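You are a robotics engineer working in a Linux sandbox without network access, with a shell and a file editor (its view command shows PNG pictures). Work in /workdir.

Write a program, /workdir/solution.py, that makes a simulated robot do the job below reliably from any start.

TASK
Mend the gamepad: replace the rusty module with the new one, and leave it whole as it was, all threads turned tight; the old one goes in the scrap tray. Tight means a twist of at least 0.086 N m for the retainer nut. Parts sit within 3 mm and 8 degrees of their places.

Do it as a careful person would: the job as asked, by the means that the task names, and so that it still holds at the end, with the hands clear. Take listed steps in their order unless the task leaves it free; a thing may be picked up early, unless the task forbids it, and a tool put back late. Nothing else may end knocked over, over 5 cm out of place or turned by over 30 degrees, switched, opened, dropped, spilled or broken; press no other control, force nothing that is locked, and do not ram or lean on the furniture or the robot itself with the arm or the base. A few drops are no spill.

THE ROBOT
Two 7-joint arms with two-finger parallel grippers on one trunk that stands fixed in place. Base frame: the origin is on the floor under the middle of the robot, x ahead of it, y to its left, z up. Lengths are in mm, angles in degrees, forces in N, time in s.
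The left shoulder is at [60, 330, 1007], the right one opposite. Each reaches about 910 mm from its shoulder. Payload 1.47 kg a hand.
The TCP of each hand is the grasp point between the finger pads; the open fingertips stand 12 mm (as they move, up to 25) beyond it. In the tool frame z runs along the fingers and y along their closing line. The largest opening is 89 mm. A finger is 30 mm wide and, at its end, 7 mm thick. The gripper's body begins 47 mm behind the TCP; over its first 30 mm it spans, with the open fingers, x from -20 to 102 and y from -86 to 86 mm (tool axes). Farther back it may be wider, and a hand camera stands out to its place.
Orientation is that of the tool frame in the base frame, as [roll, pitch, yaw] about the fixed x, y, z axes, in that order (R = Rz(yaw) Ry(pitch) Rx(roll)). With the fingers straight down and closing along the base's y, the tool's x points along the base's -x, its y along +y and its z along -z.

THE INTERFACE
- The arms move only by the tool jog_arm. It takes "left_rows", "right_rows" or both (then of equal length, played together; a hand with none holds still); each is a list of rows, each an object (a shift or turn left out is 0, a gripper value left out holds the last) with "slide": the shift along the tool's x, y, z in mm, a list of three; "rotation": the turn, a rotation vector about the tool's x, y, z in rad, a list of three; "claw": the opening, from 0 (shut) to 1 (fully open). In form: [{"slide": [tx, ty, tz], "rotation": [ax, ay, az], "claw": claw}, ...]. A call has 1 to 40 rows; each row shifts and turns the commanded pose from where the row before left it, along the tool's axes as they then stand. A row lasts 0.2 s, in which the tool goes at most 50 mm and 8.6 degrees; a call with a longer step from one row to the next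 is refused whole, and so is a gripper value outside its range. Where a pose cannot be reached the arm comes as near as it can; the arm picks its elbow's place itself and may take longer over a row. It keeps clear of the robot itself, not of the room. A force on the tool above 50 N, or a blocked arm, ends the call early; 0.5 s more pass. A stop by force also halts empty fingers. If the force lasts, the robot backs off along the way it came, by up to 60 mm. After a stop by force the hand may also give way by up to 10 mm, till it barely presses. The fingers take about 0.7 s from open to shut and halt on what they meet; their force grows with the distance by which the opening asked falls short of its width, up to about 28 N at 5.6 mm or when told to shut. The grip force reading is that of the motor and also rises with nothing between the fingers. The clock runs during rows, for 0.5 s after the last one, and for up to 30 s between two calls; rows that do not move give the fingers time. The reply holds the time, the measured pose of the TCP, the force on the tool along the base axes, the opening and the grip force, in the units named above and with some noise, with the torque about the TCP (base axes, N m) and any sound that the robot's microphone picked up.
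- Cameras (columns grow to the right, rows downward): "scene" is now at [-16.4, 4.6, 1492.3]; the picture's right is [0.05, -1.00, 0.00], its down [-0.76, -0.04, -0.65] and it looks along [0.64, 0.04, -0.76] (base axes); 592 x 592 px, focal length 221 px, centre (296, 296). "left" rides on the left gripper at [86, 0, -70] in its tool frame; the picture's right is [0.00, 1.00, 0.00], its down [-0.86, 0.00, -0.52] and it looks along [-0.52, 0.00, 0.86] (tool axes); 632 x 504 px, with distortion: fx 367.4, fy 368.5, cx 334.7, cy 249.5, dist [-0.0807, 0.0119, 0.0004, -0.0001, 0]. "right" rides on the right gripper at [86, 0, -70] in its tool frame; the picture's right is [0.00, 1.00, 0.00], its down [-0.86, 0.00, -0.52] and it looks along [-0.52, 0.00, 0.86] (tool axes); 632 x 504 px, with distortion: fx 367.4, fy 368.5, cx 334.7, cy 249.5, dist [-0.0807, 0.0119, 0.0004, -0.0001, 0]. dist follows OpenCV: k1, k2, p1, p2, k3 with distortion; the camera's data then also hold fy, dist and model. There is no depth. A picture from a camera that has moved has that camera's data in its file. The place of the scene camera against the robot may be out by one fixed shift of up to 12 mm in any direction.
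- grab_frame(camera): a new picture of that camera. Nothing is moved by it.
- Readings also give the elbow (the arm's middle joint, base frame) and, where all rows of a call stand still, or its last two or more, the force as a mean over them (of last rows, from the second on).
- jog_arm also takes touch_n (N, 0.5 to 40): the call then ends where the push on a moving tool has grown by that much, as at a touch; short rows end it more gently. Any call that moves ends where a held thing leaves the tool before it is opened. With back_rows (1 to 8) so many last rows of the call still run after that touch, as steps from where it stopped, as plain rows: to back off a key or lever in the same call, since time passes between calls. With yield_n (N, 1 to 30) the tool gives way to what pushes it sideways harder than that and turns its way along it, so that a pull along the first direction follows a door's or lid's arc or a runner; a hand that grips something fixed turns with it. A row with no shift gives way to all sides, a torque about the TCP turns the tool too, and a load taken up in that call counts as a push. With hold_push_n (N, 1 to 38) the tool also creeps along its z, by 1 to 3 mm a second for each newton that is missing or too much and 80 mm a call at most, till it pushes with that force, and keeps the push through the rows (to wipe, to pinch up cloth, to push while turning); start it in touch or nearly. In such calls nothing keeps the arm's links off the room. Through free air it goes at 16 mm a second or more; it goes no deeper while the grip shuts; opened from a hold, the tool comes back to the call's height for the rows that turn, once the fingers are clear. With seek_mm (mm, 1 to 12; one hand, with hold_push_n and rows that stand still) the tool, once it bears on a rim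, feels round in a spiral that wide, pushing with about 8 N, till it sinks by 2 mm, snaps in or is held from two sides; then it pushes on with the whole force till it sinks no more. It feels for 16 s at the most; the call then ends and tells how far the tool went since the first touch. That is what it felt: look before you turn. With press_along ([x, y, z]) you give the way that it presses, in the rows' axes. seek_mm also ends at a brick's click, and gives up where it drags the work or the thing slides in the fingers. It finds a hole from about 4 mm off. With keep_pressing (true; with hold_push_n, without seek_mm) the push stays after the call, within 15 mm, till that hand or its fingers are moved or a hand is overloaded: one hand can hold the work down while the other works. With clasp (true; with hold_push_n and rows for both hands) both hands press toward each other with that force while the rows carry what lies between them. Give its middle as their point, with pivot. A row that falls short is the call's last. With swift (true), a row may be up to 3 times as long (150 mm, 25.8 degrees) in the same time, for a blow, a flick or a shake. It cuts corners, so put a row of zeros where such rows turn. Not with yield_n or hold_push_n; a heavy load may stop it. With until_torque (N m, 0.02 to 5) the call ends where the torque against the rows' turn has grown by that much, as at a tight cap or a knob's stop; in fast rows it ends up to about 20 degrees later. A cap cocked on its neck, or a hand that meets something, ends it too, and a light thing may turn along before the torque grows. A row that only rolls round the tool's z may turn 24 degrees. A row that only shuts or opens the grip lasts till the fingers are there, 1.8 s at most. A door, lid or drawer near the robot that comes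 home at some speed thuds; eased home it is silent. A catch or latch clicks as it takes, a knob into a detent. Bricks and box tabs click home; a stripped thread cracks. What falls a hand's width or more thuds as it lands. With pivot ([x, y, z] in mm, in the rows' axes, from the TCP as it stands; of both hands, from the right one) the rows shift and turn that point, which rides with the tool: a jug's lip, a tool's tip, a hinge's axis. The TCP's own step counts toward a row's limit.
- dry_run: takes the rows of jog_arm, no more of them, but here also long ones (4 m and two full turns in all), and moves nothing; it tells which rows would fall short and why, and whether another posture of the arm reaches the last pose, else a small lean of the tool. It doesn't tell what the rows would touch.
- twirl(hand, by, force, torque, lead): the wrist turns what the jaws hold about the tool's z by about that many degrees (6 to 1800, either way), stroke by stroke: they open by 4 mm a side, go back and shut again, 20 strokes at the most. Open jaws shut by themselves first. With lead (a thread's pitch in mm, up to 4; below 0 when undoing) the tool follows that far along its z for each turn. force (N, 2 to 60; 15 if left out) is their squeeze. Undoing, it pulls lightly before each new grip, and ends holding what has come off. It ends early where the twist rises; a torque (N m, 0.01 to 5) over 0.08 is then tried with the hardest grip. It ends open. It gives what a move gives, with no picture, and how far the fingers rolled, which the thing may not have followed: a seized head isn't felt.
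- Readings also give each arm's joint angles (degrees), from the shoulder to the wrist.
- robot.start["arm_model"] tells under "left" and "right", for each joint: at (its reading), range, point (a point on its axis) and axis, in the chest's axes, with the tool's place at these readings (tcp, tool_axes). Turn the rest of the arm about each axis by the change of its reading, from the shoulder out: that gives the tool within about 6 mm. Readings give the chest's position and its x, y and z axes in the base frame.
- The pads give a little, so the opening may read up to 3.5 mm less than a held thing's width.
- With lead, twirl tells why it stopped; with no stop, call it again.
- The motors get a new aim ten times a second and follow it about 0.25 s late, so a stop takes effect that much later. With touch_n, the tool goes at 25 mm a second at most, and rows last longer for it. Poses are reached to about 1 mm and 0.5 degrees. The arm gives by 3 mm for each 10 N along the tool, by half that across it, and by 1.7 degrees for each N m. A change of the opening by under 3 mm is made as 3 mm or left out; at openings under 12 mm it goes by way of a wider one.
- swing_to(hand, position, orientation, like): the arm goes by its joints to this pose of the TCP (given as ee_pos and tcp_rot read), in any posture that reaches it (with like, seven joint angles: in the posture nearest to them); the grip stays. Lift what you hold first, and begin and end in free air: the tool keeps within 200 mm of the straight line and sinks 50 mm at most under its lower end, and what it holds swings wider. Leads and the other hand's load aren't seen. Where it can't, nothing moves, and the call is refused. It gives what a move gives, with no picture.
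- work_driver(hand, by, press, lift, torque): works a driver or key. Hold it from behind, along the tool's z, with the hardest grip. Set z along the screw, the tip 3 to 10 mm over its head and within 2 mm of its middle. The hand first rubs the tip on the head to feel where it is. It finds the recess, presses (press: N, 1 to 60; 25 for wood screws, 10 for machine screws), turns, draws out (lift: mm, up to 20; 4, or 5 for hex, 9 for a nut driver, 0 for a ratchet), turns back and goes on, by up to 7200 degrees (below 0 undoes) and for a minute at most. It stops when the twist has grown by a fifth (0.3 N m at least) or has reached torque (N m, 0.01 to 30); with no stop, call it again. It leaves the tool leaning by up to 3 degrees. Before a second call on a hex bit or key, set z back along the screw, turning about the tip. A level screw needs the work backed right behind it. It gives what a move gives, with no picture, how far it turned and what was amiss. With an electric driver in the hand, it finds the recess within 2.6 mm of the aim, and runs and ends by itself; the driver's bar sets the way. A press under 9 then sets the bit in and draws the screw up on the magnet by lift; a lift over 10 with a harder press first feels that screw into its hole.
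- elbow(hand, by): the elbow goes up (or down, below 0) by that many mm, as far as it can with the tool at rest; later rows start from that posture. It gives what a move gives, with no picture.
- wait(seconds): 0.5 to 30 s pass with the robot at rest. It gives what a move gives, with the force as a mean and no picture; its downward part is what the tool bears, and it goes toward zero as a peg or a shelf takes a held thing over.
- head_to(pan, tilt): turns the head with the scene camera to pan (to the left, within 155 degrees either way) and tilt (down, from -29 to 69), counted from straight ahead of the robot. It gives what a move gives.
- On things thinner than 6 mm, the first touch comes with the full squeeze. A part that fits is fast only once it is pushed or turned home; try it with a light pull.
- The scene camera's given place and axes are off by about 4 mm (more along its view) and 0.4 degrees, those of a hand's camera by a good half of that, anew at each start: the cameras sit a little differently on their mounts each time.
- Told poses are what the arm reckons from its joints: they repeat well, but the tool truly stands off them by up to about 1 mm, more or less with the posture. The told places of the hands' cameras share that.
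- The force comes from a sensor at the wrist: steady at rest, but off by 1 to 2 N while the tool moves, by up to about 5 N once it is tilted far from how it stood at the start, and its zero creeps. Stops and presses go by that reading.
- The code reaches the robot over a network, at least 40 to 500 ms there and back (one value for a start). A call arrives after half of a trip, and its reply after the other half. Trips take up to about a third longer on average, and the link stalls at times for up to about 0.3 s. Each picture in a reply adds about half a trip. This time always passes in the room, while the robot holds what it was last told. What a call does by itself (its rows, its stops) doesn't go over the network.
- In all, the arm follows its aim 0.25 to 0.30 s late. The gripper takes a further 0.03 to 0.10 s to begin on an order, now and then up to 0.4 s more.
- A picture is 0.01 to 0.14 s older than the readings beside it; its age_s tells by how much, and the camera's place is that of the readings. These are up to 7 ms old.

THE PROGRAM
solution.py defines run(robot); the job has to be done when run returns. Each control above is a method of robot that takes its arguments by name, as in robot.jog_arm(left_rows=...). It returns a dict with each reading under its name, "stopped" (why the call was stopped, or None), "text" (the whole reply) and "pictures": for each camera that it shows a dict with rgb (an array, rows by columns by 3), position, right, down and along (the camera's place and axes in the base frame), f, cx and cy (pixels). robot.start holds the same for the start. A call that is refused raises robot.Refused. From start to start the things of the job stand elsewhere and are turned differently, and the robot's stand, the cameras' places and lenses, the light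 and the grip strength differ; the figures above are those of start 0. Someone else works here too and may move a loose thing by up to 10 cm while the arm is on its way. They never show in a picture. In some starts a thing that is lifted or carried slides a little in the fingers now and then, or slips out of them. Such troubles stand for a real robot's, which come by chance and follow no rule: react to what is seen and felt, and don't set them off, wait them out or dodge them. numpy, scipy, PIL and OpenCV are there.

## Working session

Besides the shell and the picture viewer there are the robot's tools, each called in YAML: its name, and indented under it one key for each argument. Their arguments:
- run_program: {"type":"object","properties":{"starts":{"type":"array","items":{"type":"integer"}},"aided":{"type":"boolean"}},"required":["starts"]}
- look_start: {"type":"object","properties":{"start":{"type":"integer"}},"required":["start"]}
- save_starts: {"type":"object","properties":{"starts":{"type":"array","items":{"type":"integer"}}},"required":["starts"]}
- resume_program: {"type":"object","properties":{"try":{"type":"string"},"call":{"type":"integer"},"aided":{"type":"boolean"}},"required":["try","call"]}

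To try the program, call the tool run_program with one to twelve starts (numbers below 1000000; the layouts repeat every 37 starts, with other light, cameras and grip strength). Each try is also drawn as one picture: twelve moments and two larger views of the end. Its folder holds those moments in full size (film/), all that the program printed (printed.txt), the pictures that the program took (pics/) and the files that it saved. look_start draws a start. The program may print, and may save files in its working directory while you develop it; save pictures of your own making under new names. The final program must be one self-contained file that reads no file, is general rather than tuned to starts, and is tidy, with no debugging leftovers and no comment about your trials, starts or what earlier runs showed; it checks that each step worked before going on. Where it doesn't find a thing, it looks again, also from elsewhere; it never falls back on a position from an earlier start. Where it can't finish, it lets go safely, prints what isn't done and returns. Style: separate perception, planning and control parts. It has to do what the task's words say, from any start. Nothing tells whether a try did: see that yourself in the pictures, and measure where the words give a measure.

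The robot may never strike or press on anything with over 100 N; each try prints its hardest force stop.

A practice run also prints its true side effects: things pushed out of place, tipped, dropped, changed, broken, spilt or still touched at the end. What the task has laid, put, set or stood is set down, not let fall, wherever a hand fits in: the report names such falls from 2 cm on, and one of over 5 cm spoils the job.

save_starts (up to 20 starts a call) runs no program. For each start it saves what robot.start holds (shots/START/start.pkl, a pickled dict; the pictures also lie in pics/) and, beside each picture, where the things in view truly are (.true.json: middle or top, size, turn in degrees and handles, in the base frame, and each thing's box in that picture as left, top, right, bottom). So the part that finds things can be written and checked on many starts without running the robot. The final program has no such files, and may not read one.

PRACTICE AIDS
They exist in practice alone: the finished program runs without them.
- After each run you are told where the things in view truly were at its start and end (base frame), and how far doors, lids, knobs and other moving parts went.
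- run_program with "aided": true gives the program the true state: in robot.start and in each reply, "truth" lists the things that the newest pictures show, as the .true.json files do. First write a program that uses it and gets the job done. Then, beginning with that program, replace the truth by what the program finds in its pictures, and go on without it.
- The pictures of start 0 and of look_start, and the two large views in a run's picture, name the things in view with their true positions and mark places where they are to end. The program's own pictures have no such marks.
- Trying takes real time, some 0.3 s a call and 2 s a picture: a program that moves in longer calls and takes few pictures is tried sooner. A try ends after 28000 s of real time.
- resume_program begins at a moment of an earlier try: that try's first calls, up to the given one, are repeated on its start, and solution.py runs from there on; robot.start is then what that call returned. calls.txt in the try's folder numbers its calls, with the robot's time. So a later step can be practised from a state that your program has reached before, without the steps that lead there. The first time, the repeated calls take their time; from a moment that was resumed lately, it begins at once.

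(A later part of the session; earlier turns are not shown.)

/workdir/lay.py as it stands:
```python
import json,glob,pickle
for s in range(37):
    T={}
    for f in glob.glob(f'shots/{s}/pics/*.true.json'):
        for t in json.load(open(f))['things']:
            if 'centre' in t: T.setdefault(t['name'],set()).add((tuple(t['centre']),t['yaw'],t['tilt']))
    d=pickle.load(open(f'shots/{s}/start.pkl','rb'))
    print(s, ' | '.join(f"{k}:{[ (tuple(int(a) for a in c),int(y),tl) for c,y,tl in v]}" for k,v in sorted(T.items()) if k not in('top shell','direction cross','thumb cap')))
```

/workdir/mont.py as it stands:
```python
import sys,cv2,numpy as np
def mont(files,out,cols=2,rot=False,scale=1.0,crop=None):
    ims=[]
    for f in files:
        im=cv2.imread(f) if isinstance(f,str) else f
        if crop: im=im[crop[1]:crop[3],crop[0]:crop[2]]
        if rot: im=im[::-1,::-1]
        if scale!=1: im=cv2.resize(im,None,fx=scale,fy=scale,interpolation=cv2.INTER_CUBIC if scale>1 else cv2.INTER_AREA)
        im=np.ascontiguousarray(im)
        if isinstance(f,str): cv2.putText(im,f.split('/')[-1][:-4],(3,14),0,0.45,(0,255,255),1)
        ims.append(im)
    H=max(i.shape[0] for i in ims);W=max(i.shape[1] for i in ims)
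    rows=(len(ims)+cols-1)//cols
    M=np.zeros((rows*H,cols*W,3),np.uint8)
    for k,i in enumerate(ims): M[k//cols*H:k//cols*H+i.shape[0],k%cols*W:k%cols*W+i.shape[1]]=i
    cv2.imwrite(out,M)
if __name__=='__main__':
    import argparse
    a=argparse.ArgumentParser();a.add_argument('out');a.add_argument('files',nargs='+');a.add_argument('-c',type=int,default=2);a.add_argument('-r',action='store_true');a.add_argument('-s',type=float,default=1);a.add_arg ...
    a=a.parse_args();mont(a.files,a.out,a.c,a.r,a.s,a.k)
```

```bash
cd /workdir && python3 lay.py; cat solution.py
```

```text
0 gamepad body:[((634, -49, 766), -58, 0)] | leaflet:[((727, 197, 873), -45, 0)] | module:[((783, -92, 750), -171, 90)] | scrap tray:[((503, 95, 751), -124, 0)]
1 gamepad body:[((626, -64, 766), -7, 0)] | module:[((780, -112, 750), 16, 90)] | scrap tray:[((566, 147, 751), -62, 0)]
2 gamepad body:[((590, -236, 766), -76, 0)] | leaflet:[((692, 91, 873), -45, 0)] | module:[((657, -79, 750), 68, 90)] | scrap tray:[((503, -31, 751), -85, 0)]
3 gamepad body:[((522, 7, 766), -59, 0)] | leaflet:[((763, 233, 873), -45, 0)] | module:[((839, -87, 750), -156, 90)] | scrap tray:[((633, 81, 751), -51, 0)]
4 gamepad body:[((699, -158, 766), -127, 0)] | leaflet:[((763, 162, 873), -45, 0)] | module:[((653, -87, 750), -131, 90)] | scrap tray:[((570, -2, 751), 176, 0)]
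5 gamepad body:[((637, -144, 766), -70, 0)] | leaflet:[((692, 162, 873), -45, 0)] | module:[((492, 103, 750), 108, 90)] | scrap tray:[((424, 19, 751), -34, 0)]
6 gamepad body:[((701, -125, 766), -5, 0)] | module:[((839, -182, 750), 11, 90)] | scrap tray:[((538, 109, 751), 176, 0)]
7 gamepad body:[((664, -160, 766), -99, 0)] | leaflet:[((763, 162, 873), -45, 0)] | module:[((738, -16, 750), 170, 90)] | scrap tray:[((579, -1, 751), -76, 0)]
8 gamepad body:[((640, -158, 766), -18, 0)] | leaflet:[((727, 127, 873), -45, 0)] | module:[((739, -266, 750), 50, 90)] | scrap tray:[((467, 23, 751), 57, 0)]
9 gamepad body:[((607, -133, 766), -103, 0)] | leaflet:[((692, 162, 873), -45, 0)] | module:[((605, 30, 750), 26, 90)] | scrap tray:[((491, 61, 751), -64, 0)]
10 gamepad body:[((630, -106, 766), -5, 0)] | leaflet:[((692, 162, 873), -45, 0)] | module:[((560, 99, 750), 72, 90)] | scrap tray:[((445, 91, 751), -51, 0)]
11 gamepad body:[((599, -63, 766), -87, 0)] | leaflet:[((727, 197, 873), -45, 0)] | module:[((877, -203, 750), 70, 90)] | scrap tray:[((538, 158, 751), -56, 0)]
12 gamepad body:[((654, -77, 766), -76, 0)] | leaflet:[((727, 197, 873), -45, 0)] | module:[((818, -212, 750), 157, 90)] | scrap tray:[((478, 108, 751), -70, 0)]
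13 gamepad body:[((684, -199, 766), -64, 0)] | leaflet:[((727, 197, 873), -45, 0)] | module:[((793, -87, 750), -32, 90)] | scrap tray:[((558, 63, 751), 37, 0)]
14 gamepad body:[((653, -159, 766), -43, 0)] | leaflet:[((692, 162, 873), -45, 0)] | module:[((444, -82, 750), -29, 90)] | scrap tray:[((488, 71, 751), 56, 0)]
15 gamepad body:[((513, 38, 766), -35, 0)] | leaflet:[((692, 162, 873), -45, 0)] | module:[((729, -188, 750), -130, 90)] | scrap tray:[((612, -126, 751), -32, 0)]
16 flanged bearing:[((433, 370, 748), 180, 0), ((495, 370, 748), 180, 0)] | gamepad body:[((541, -127, 766), -59, 0)] | leaflet:[((425, 104, 873), 0, 0)] | module:[((734, -53, 750), 81, 90)] | pulley sheave:[((490, 285, 749), 180, 0), ((395, 285, 749), 180, 0)] | scrap tray:[((379, -163, 751), 9, 0)]
17 gamepad body:[((625, 5, 766), -16, 0)] | leaflet:[((727, 197, 873), -45, 0)] | module:[((744, -139, 750), 174, 90)] | scrap tray:[((523, 172, 751), -37, 0)]
18 gamepad body:[((618, -82, 766), -46, 0)] | leaflet:[((727, 197, 873), -45, 0)] | module:[((812, -82, 750), -16, 90)] | scrap tray:[((514, 145, 751), -58, 0)]
19 gamepad body:[((578, 20, 766), -41, 0)] | leaflet:[((763, 233, 873), -45, 0)] | module:[((670, 76, 750), -43, 90)] | scrap tray:[((588, 174, 751), -42, 0)]
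20 gamepad body:[((700, -124, 766), 4, 0)] | leaflet:[((763, 233, 873), -45, 0)] | module:[((716, 49, 750), -110, 90)] | scrap tray:[((489, 88, 751), 69, 0)]
21 gamepad body:[((668, 15, 766), -90, 0)] | module:[((848, -215, 750), -138, 90)] | scrap tray:[((609, 215, 751), -50, 0)]
22 gamepad body:[((694, -86, 766), -51, 0)] | leaflet:[((727, 197, 873), -45, 0)] | module:[((618, 78, 750), 120, 90)] | scrap tray:[((496, 54, 751), -163, 0)]
23 gamepad body:[((669, -225, 766), -19, 0)] | leaflet:[((727, 56, 873), -45, 0)] | module:[((617, -349, 750), 41, 90)] | scrap tray:[((541, -78, 751), 100, 0)]
24 gamepad body:[((689, 47, 766), -103, 0)] | module:[((804, -62, 750), -74, 90)] | scrap tray:[((556, 237, 751), -41, 0)]
25 gamepad body:[((572, -214, 766), -47, 0)] | leaflet:[((692, 91, 873), -45, 0)] | module:[((601, -123, 750), 146, 90)] | scrap tray:[((505, 15, 751), -151, 0)]
26 flanged bearing:[((583, 520, 748), 180, 0), ((645, 520, 748), 180, 0)] | gamepad body:[((693, 12, 766), 7, 0)] | leaflet:[((575, 254, 873), 0, 0)] | module:[((554, 15, 750), -136, 90)] | pulley sheave:[((545, 435, 749), 180, 0)] | scrap tray:[((432, -22, 751), -9, 0)]
27 gamepad body:[((681, -96, 766), -1, 0)] | leaflet:[((575, 254, 873), 0, 0)] | module:[((643, 21, 750), 170, 90)] | pulley sheave:[((545, 435, 749), 180, 0)] | scrap tray:[((537, 59, 751), -61, 0)]
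28 gamepad body:[((563, -122, 766), -37, 0)] | leaflet:[((727, 197, 873), -45, 0)] | module:[((543, 59, 750), -61, 90)] | scrap tray:[((473, 132, 751), -40, 0)]
29 gamepad body:[((602, -3, 766), -82, 0)] | leaflet:[((727, 197, 873), -45, 0)] | module:[((729, -202, 750), -32, 90)] | scrap tray:[((489, 165, 751), -49, 0)]
30 gamepad body:[((659, -173, 766), -2, 0)] | leaflet:[((692, 162, 873), -45, 0)] | module:[((638, -22, 750), -126, 90)] | scrap tray:[((529, 33, 751), -58, 0)]
31 gamepad body:[((648, -168, 766), 8, 0)] | leaflet:[((763, 91, 873), -45, 0)] | module:[((841, -353, 750), 21, 90)] | scrap tray:[((510, -4, 751), -74, 0)]
32 gamepad body:[((633, 14, 766), -78, 0)] | leaflet:[((763, 233, 873), -45, 0)] | module:[((805, -86, 750), 60, 90)] | scrap tray:[((524, 164, 751), -35, 0)]
33 gamepad body:[((635, -121, 766), -79, 0)] | leaflet:[((727, 197, 873), -45, 0)] | module:[((702, 12, 750), -33, 90)] | scrap tray:[((530, 36, 751), 115, 0)]
34 flanged bearing:[((433, 370, 748), 180, 0), ((495, 370, 748), 180, 0)] | gamepad body:[((545, -138, 766), 2, 0)] | knurled nut:[((490, 445, 747), -180, 0)] | leaflet:[((425, 104, 873), 0, 0), ((860, 106, 873), 180, 0)] | module:[((709, -53, 750), -76, 90)] | pulley sheave:[((490, 285, 749), 180, 0), ((395, 285, 749), 180, 0)] | pulley wall plate:[((670, 305, 776), 180, 0)] | scrap tray:[((333, -101, 751), -29, 0)]
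35 gamepad body:[((706, -159, 766), -76, 0)] | leaflet:[((833, 162, 873), -45, 0)] | module:[((874, -193, 750), 12, 90)] | scrap tray:[((606, 112, 751), -71, 0)]
36 gamepad body:[((649, -238, 766), -53, 0)] | leaflet:[((727, 56, 873), -45, 0)] | module:[((822, -354, 750), 84, 90)] | scrap tray:[((578, -48, 751), -63, 0)]
import sys,pickle; sys.path.insert(0,'/workdir')
import dev
from dev import *
def run(robot):
    b=Bot(robot); h='right'; log=[]
    def rec(tag,h,rows):
        l=b.last; log.append(dict(tag=tag,h=h,rows=rows,**{k:l.get(h+'_'+k) for k in('ee_pos','tcp_rot','wrist_force','mean force','moment','joint angles')},stopped=l['stopped']))
    def J(tag,h,rows,**k):
        b.jog(h,rows,**k); rec(tag,h,rows)
    # photos
    S=np.array([480,-170,950.])
    b.move('left',[450,200,1050],tool(-90),claw=1); 
    p,RR=b.look('left',S+[0,330,90],S+[0,0,70]); b.move('left',p,RR); b.say('left','x')
    for yaw in(0,-90):
        b.move(h,S,tool(yaw))
        for w in (0,30,89):
            b.grip(h,w); r=b.pic('left'); log.append(dict(tag='photo',w=w,pose=b.pose(h)))
    b.move('left',[400,300,1050],tool(0))
    # fine positioning
    b.move(h,[600,-170,830],tool(-200),claw=0); rec('free',h,[])
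    for i in range(3): J('zero',h,[{}])
    for d in (0.3,0.3,0.3,0.3,-0.3,-0.3,-0.3,-0.3,1,1,-1,-1): J('x',h,[{'slide':[d,0,0]}])
    for d in (0.3,0.3,0.3,-0.3,-0.3,-0.3): J('y',h,[{'slide':[0,d,0]},{}])
    for i in range(6): J('z',h,[{'slide':[0,0,1]}]*4)
    for i in range(3): J('zslow',h,[{'slide':[0,0,.4]}]*10)
    # compliance
    for h,P,R in (('right',[560,-130,0],tool(-200)),('right',[720,-200,0],tool(-270)),('right',[440,0,0],tool(-90)),('left',[560,-130,0],lean(160,50,90)),('left',[700,-170,0],lean(160,50,0))):
        if h=='left' and P[0]<600: b.move('right',[440,0,950],tool(-90)); b.move('right',[450,-400,950],tool(-90)); b.move(h,[500,0,1000],R,claw=0)
        P=np.array(P,float)+[0,0,740]-R[:,2]*25+[0,0,8 if h=='right' else 20]
        b.move(h,P+[0,0,100],R); b.move(h,P,R); down(b,h,25,3,1); b.last=robot.wait(seconds=.5); rec('base',h,[])
        for d in ([0,0,-3],[0,0,-4],[-2,0,-5],[-3,0,0],[0,-3,0],[0,4,0],[0,0,-5],[3,0,0],[2,-1,17]):
            J('press',h,[{'slide':(R.T@np.array(d)/3).tolist()}]*3+[{}]*3)
        b.move(h,P+[0,0,140],R)
    pickle.dump((log,robot.start['arm_model']),open('exp1.pkl','wb'))
```

```bash
cd /workdir && for r in 004 005 010 012 016 017 006; do echo $r; ls runs/${r}_start0/pics | grep png | tr '\n' ' '; echo; done; ls shots/0 shots/0/pics; cat shots/0/pics/000_scene.true.json | head -c 2500; cat shots/0/pics/000_right.json
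```

```text
004
000_left.png 000_right.png 000_scene.png 004_left.png 006_left.png 008_left.png 011_left.png 013_left.png 015_left.png 018_left.png 
005
000_left.png 000_right.png 000_scene.png 003_right.png 006_right.png 008_right.png 010_right.png 013_right.png 016_right.png 018_right.png 021_right.png 
010
000_left.png 000_right.png 000_scene.png 014_scene.png 032_right.png 038_right.png 046_right.png 075_right.png 084_right.png 
012
077_right.png 096_right.png 102_right.png 112_right.png 114_right.png 117_right.png 120_right.png 
016
192_right.png 196_right.png 204_right.png 210_right.png 219_right.png 227_right.png 
017
228_right.png 233_right.png 242_left.png 260_left.png 279_left.png 298_left.png 
006
000_left.png 000_right.png 000_scene.png 010_right.png 031_right.png 044_right.png 057_right.png 
shots/0:
pics
start.pkl

shots/0/pics:
000_left.json
000_left.png
000_left.true.json
000_right.json
000_right.png
000_right.true.json
000_scene.json
000_scene.png
000_scene.true.json
{"time_s": 0.0, "things": [{"name": "gamepad body", "centre": [634.0, -49.0, 766.0], "size": [166.0, 94.0, 52.0], "yaw": -58.0, "tilt": 0, "foot_top_z": [740.0, 792.0], "box": [299, 288, 337, 303]}, {"name": "module", "centre": [783.0, -92.0, 750.0], "size": [20.0, 20.0, 40.0], "yaw": -171.0, "tilt": 90, "foot_top_z": [740.0, 760.0]}, {"name": "top shell", "centre": [634.0, -49.0, 770.0], "size": [166.0, 94.0, 32.0], "yaw": -58.0, "tilt": 0, "foot_top_z": [754.0, 786.0], "box": [299, 272, 338, 302]}, {"name": "direction cross", "centre": [629.0, 13.0, 791.0], "size": [23.0, 23.0, 10.0], "yaw": -58.0, "tilt": 0, "foot_top_z": [786.0, 796.0]}, {"name": "thumb cap", "centre": [626.0, -19.0, 795.0], "size": [22.0, 22.0, 17.0], "yaw": -58.0, "tilt": 0, "foot_top_z": [786.0, 803.0]}, {"name": "thumb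 cap", "centre": [658.0, -70.0, 795.0], "size": [22.0, 22.0, 17.0], "yaw": -58.0, "tilt": 0, "foot_top_z": [786.0, 803.0]}, {"name": "scrap tray", "top": [503.0, 95.0, 744.0], "size": [100.0, 70.0], "yaw": -124.0}, {"name": "scrap tray", "centre": [503.0, 95.0, 751.0], "size": [110.0, 80.0, 22.0], "yaw": -124.0, "tilt": 0, "foot_top_z": [740.0, 762.0], "box": [266, 298, 298, 326]}, {"name": "leaflet", "centre": [727.0, 197.0, 873.0], "size": [420.0, 193.0, 265.0], "yaw": -45.0, "tilt": 0, "foot_top_z": [740.0, 1005.0], "box": [204, 201, 311, 309]}]}{"position": [345.7, -166.6, 1100.0], "right": [0.0006, 1.0, 0.0009], "down": [0.8555, -0.001, 0.5179], "along": [0.5179, 0.0005, -0.8555], "f": 367.4, "cx": 334.7, "cy": 249.5, "fy": 368.5, "dist": [-0.0807, 0.0119, 0.0004, -0.0001, 0], "model": "radial", "age_s": 0.086}
```

View /workdir/start0/pics/000_scene.png

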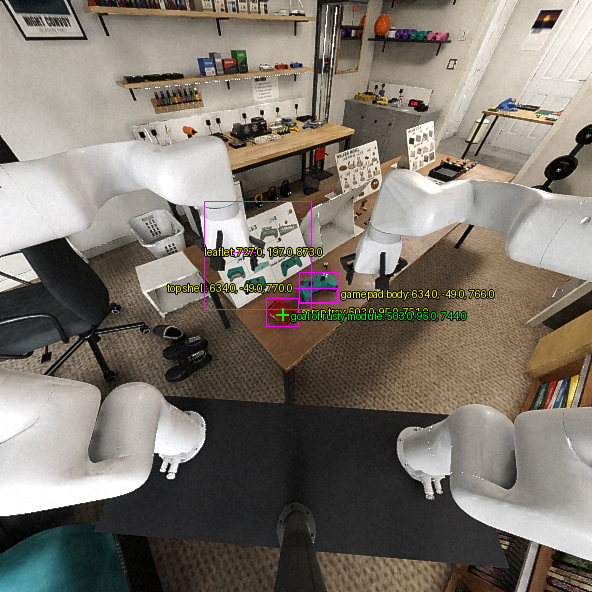

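View /workdir/start0/pics/000_right.png

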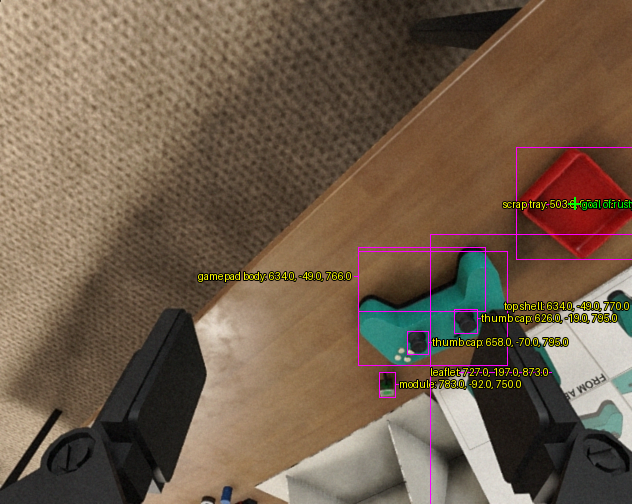

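```bash
cd /workdir && python3 mont.py v/a.png runs/005_start0/pics/0{03,06,08,10,13,16}_right.png -c 3 -r && python3 mont.py v/b.png runs/010_start0/pics/0{32,38,46,75,84}_right.png runs/012_start0/pics/077_right.png -c 3 -r && python3 mont.py v/c.png runs/012_start0/pics/{096,102,112,114,117,120}_right.png -c 3 -r && python3 mont.py v/d.png runs/016_start0/pics/{192,196,204,210,219,227}_right.png -c 3 -r && python3 mont.py v/e.png runs/017_start0/pics/*.png -c 3 -r
```

```text
(no output)
```

View /workdir/v/a.png

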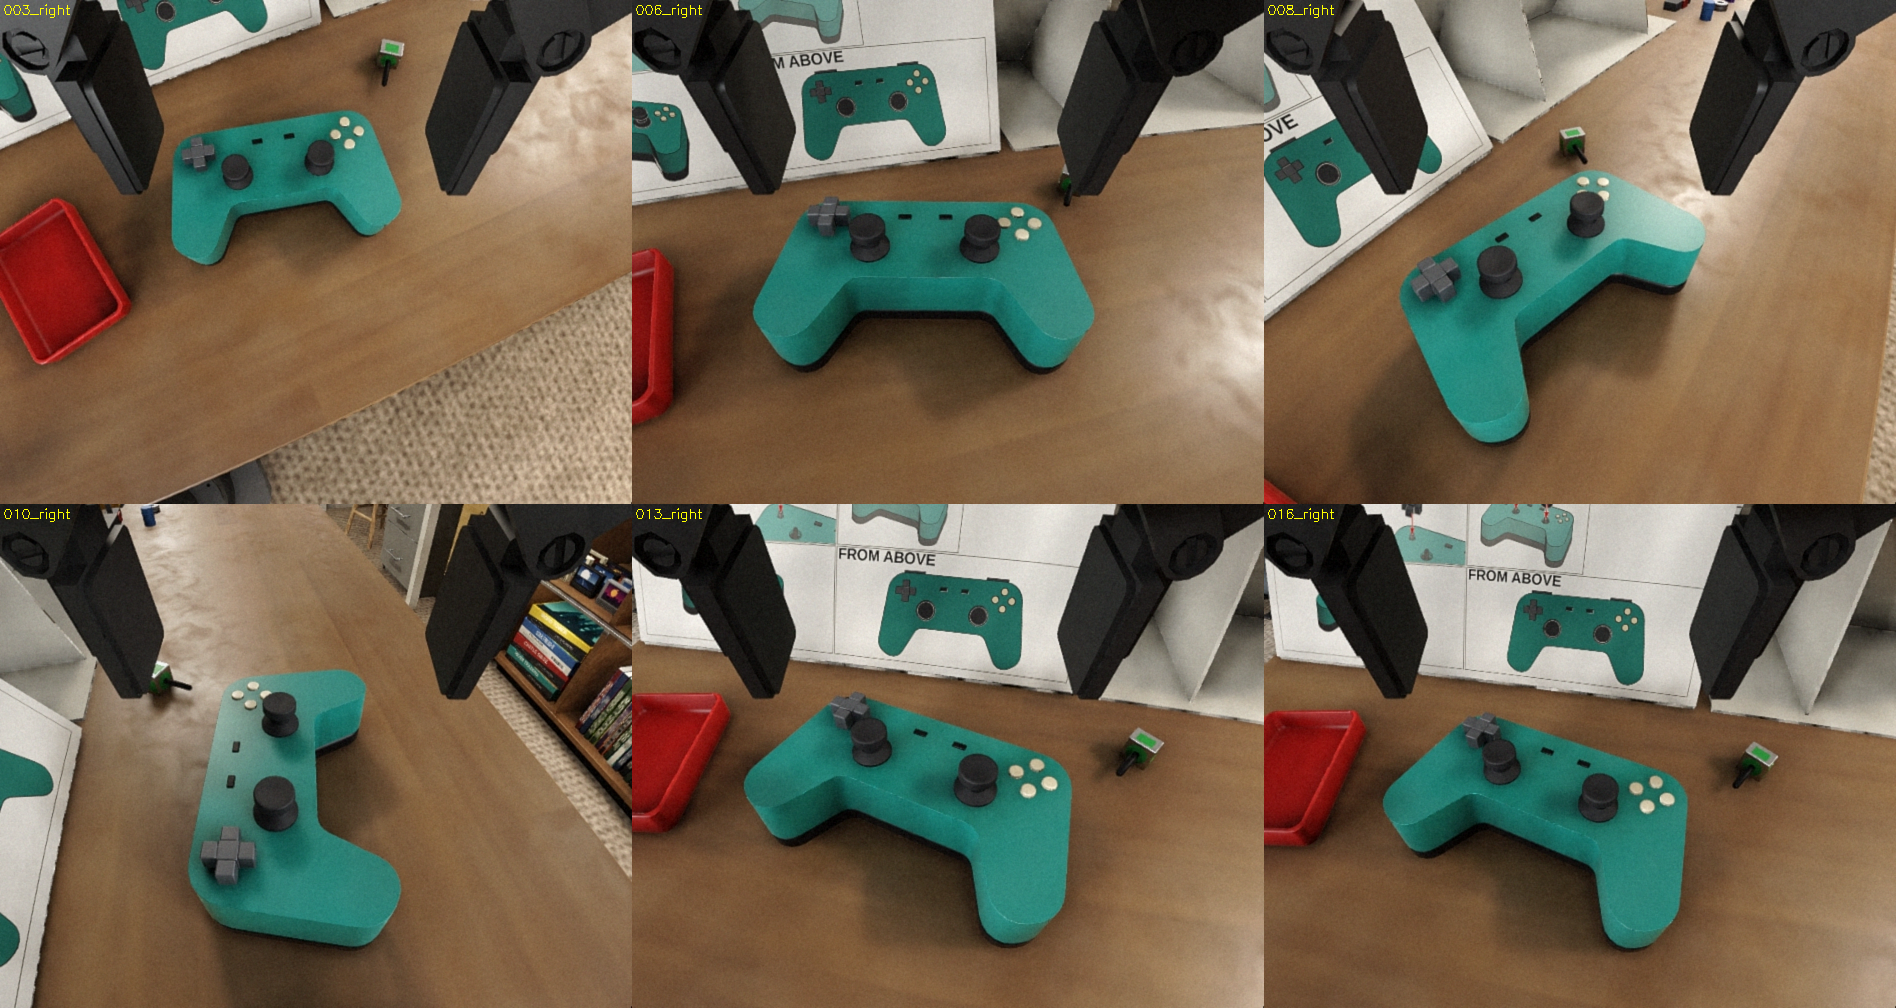

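View /workdir/v/b.png

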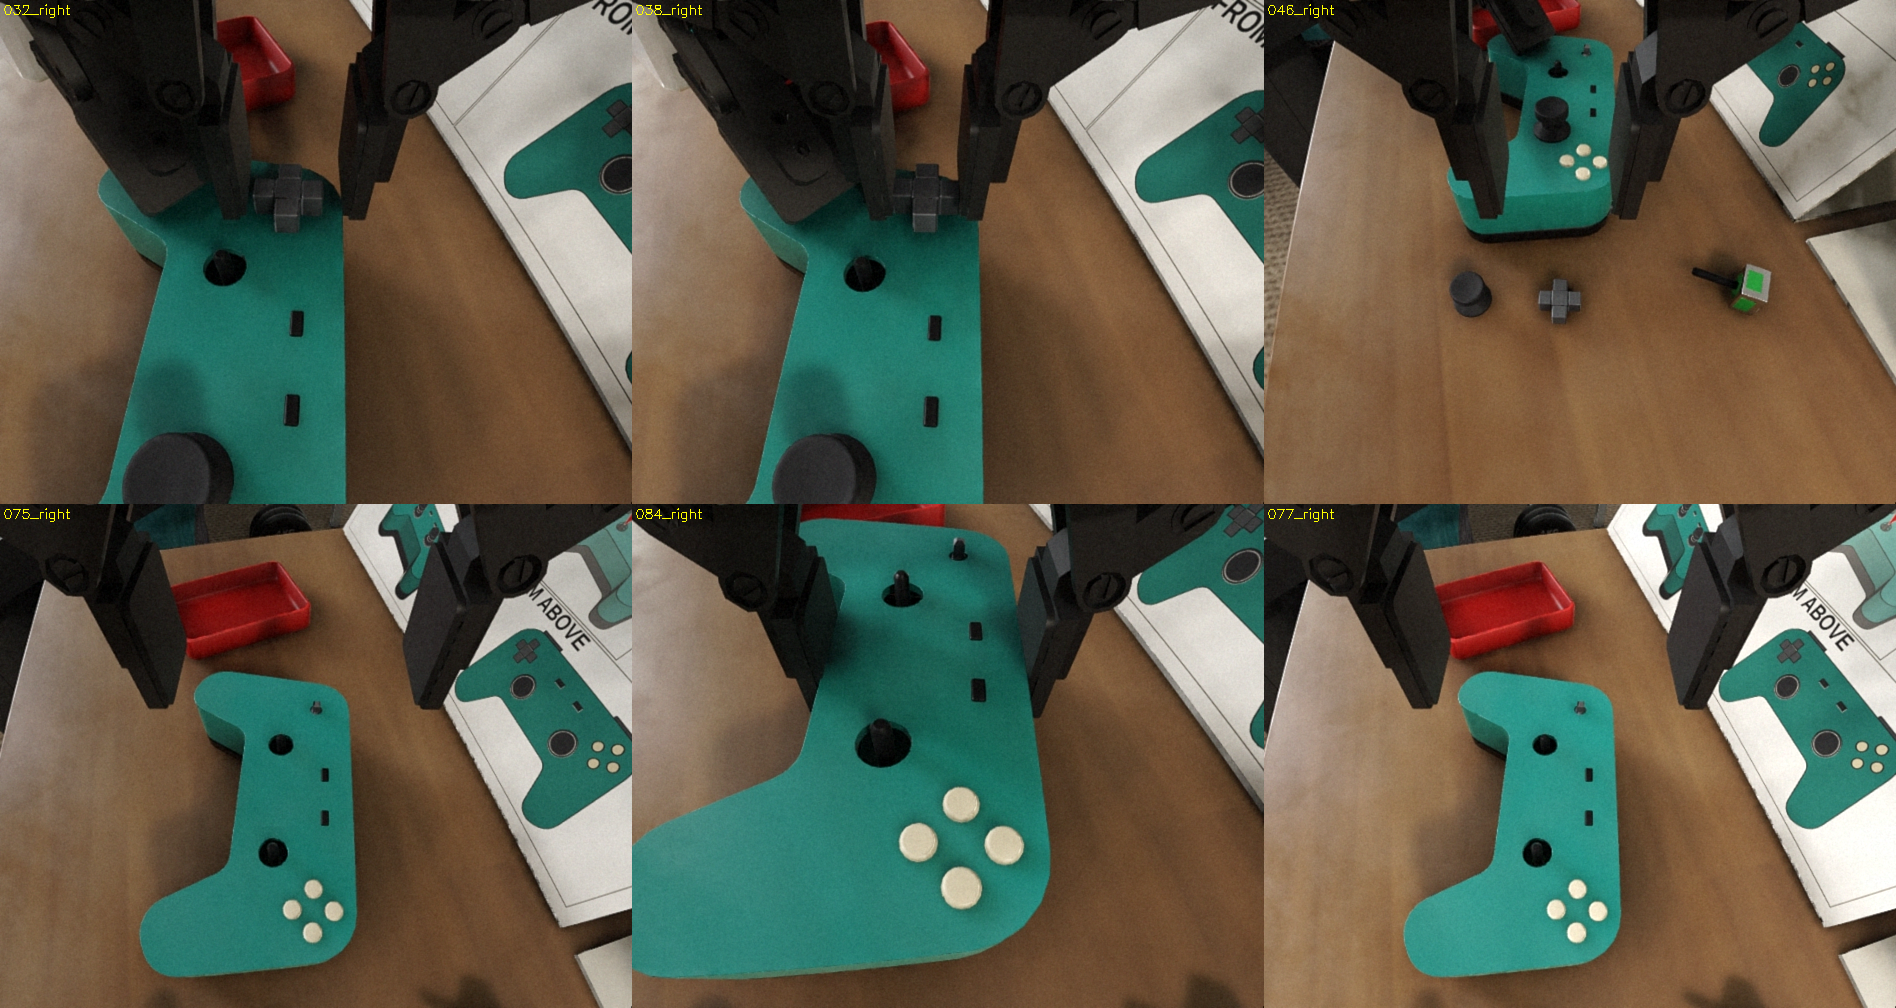

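View /workdir/v/c.png

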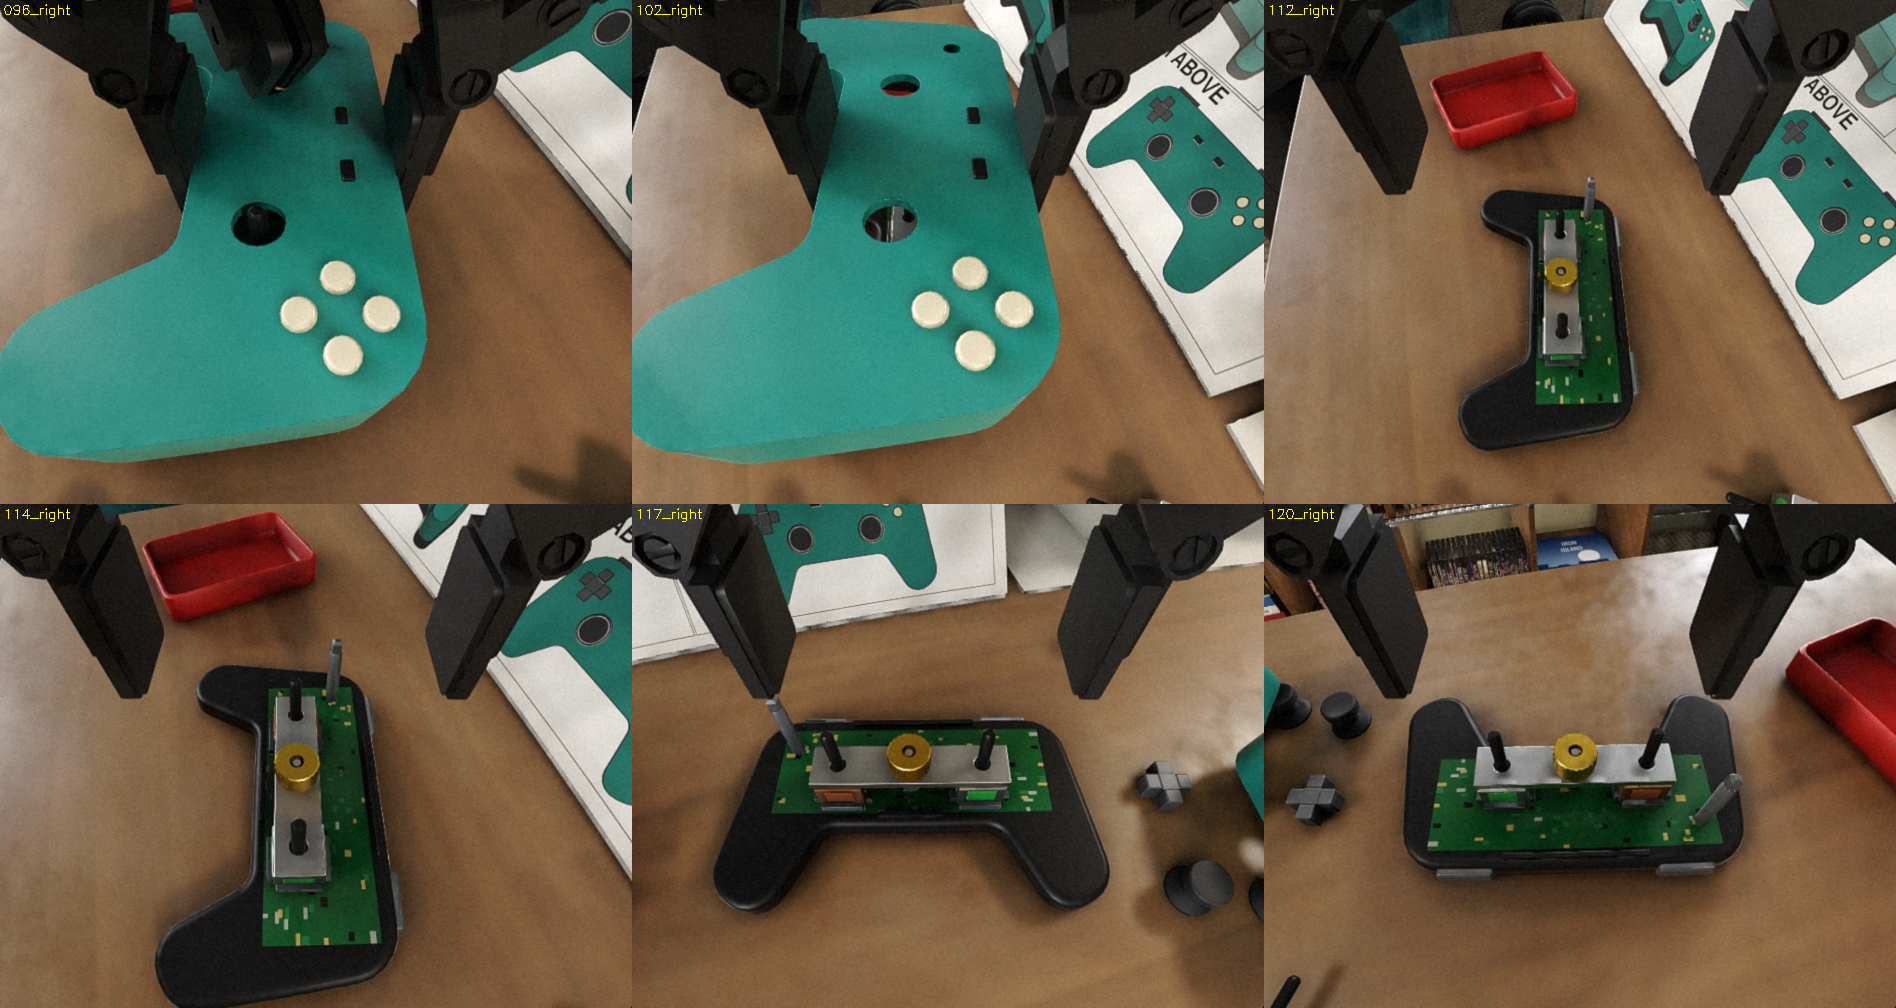

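View /workdir/v/d.png

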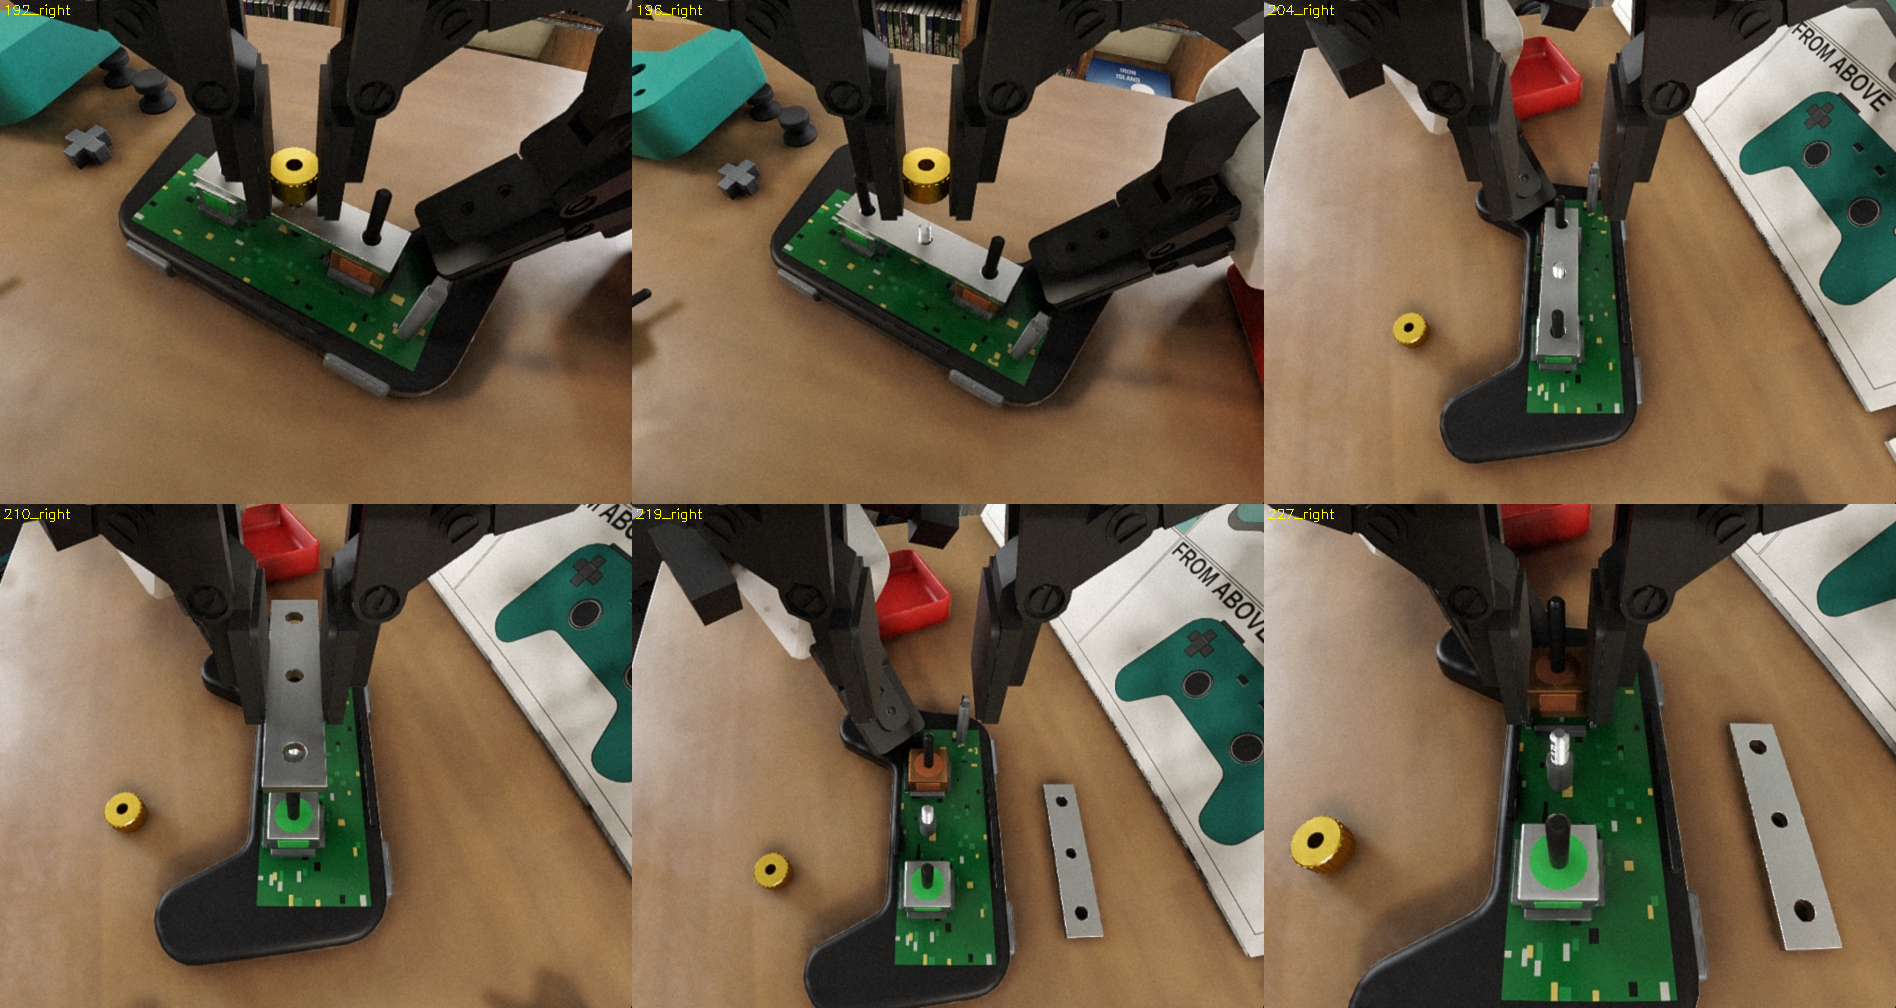

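View /workdir/v/e.png

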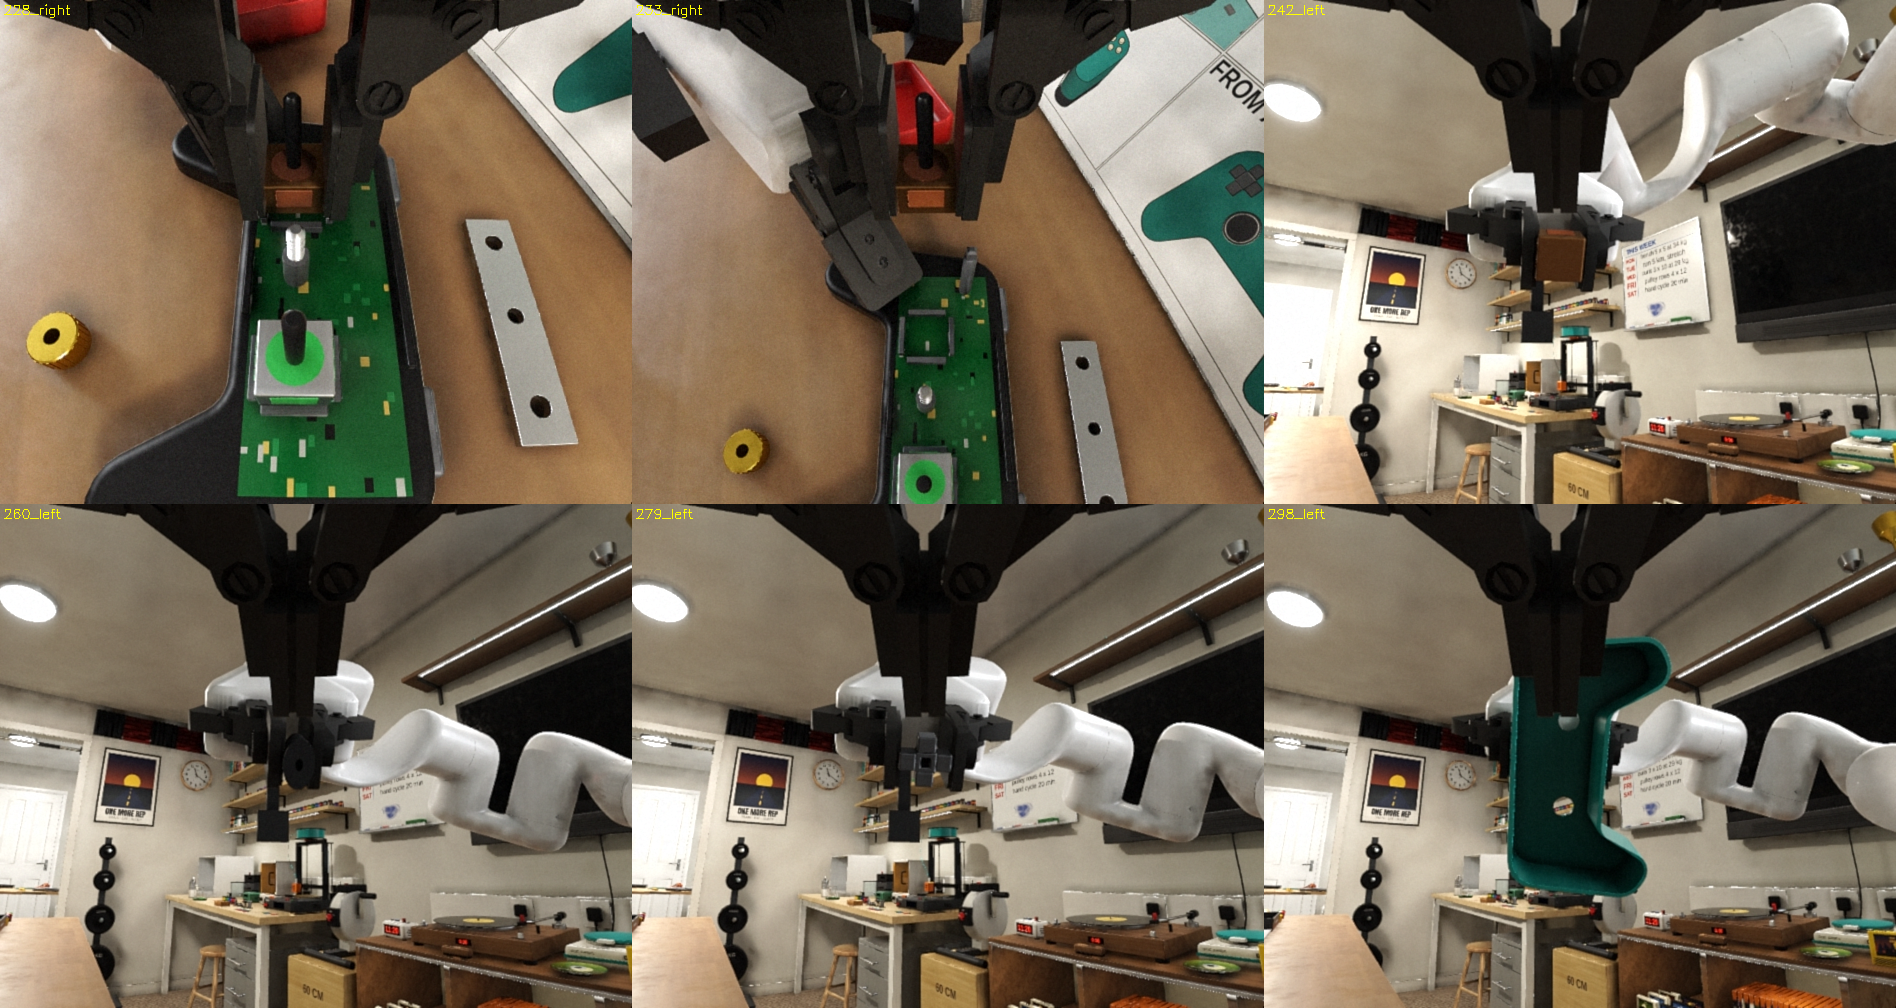

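```bash
mkdir -p /workdir/w && cd /workdir && cat > cam.py <<'EOF'
import numpy as np, cv2, json
from scipy.spatial.transform import Rotation as Rot
def Rz(a):
    c,s=np.cos(np.radians(a)),np.sin(np.radians(a)); return np.array([[c,-s,0],[s,c,0],[0,0,1.]])
class View:
    def __init__(s,f,corr=None):
        d=json.load(open(f[:-4]+'.json')); s.name=f
        s.rgb=cv2.imread(f)[:,:,::-1].copy()
        s.p0=np.array(d['position']); s.R0=Rot.from_matrix(np.c_[d['right'],d['down'],d['along']]).as_matrix()
        s.K=np.array([[d['f'],0,d['cx']],[0,d.get('fy',d['f']),d['cy']],[0,0,1.]]); s.D=np.array(d.get('dist',[0]*5),float)
        s.set(np.zeros(6) if corr is None else corr)
    def set(s,c):
        s.p=s.p0+s.R0@c[:3]; s.R=s.R0@Rot.from_rotvec(np.radians(c[3:6])).as_matrix()
    def proj(s,P):
        Q=(np.asarray(P,float)-s.p)@s.R; x=Q[...,0]/Q[...,2]; y=Q[...,1]/Q[...,2]; r=x*x+y*y; k1,k2,p1,p2,k3=s.D
        g=1+r*(k1+r*(k2+r*k3))
        return np.stack([s.K[0,0]*(x*g+2*p1*x*y+p2*(r+2*x*x))+s.K[0,2],s.K[1,1]*(y*g+p1*(r+2*y*y)+2*p2*x*y)+s.K[1,2]],-1)
    def ray(s,uv):
        n=cv2.undistortPoints(np.array(uv,float).reshape(-1,1,2),s.K,s.D).reshape(-1,2)
        return np.c_[n,np.ones(len(n))]@s.R.T
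    def on(s,uv,z):
        d=s.ray(uv); return s.p+d*((z-s.p[2])/d[:,2])[:,None]
    def ortho(s,c,yaw,z,hx,hy,res):
        X,Y=np.meshgrid(np.arange(-hx,hx+1e-6,res),np.arange(hy,-hy-1e-6,-res))
        P=np.stack([X,Y,0*X],-1)@Rz(yaw).T+[c[0],c[1],z]
        uv=s.proj(P).astype(np.float32)
        return cv2.remap(s.rgb,uv[...,0],uv[...,1],cv2.INTER_CUBIC)
def grid(im,hx,hy,res,step=10):
    im=im.copy()
    for x in range(-(int(hx)//step)*step,int(hx)+1,step):
        for y in range(-(int(hy)//step)*step,int(hy)+1,step):
            cv2.drawMarker(im,(int(round((x+hx)/res)),int(round((hy-y)/res))),(255,255,0) if x and y else (255,0,0),0,5,1)
    return im
def save(f,im): cv2.imwrite(f,np.ascontiguousarray(im[:,:,::-1]))
EOF
cat > w/o1.py <<'EOF'
import sys; sys.path.insert(0,'/workdir')
from cam import *; from mont import mont
fs=['runs/005_start0/pics/0%s_right.png'%k for k in('03','06','08','10','13','16')]
ims=[grid(View(f).ortho((634,-49),-58,786,95,60,.2),95,60,.2)[:,:,::-1] for f in fs]
mont(ims,'v/a.png',2)
EOF
python3 w/o1.py; cat runs/005_start0/calls.txt | cut -c1-200 | head -30
```

```text
1 1.9 s jog_arm
2 4.3 s jog_arm
3 4.4 s grab_frame
4 6.3 s jog_arm
5 6.5 s grab_frame
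6 8.5 s jog_arm
7 8.7 s grab_frame
8 10.8 s jog_arm
9 11.2 s grab_frame
10 15.4 s jog_arm
11 15.6 s grab_frame
12 16.6 s jog_arm
13 17.6 s jog_arm
14 17.8 s grab_frame
15 20.1 s jog_arm
16 20.2 s grab_frame
17 21.9 s jog_arm
18 22.0 s grab_frame
```

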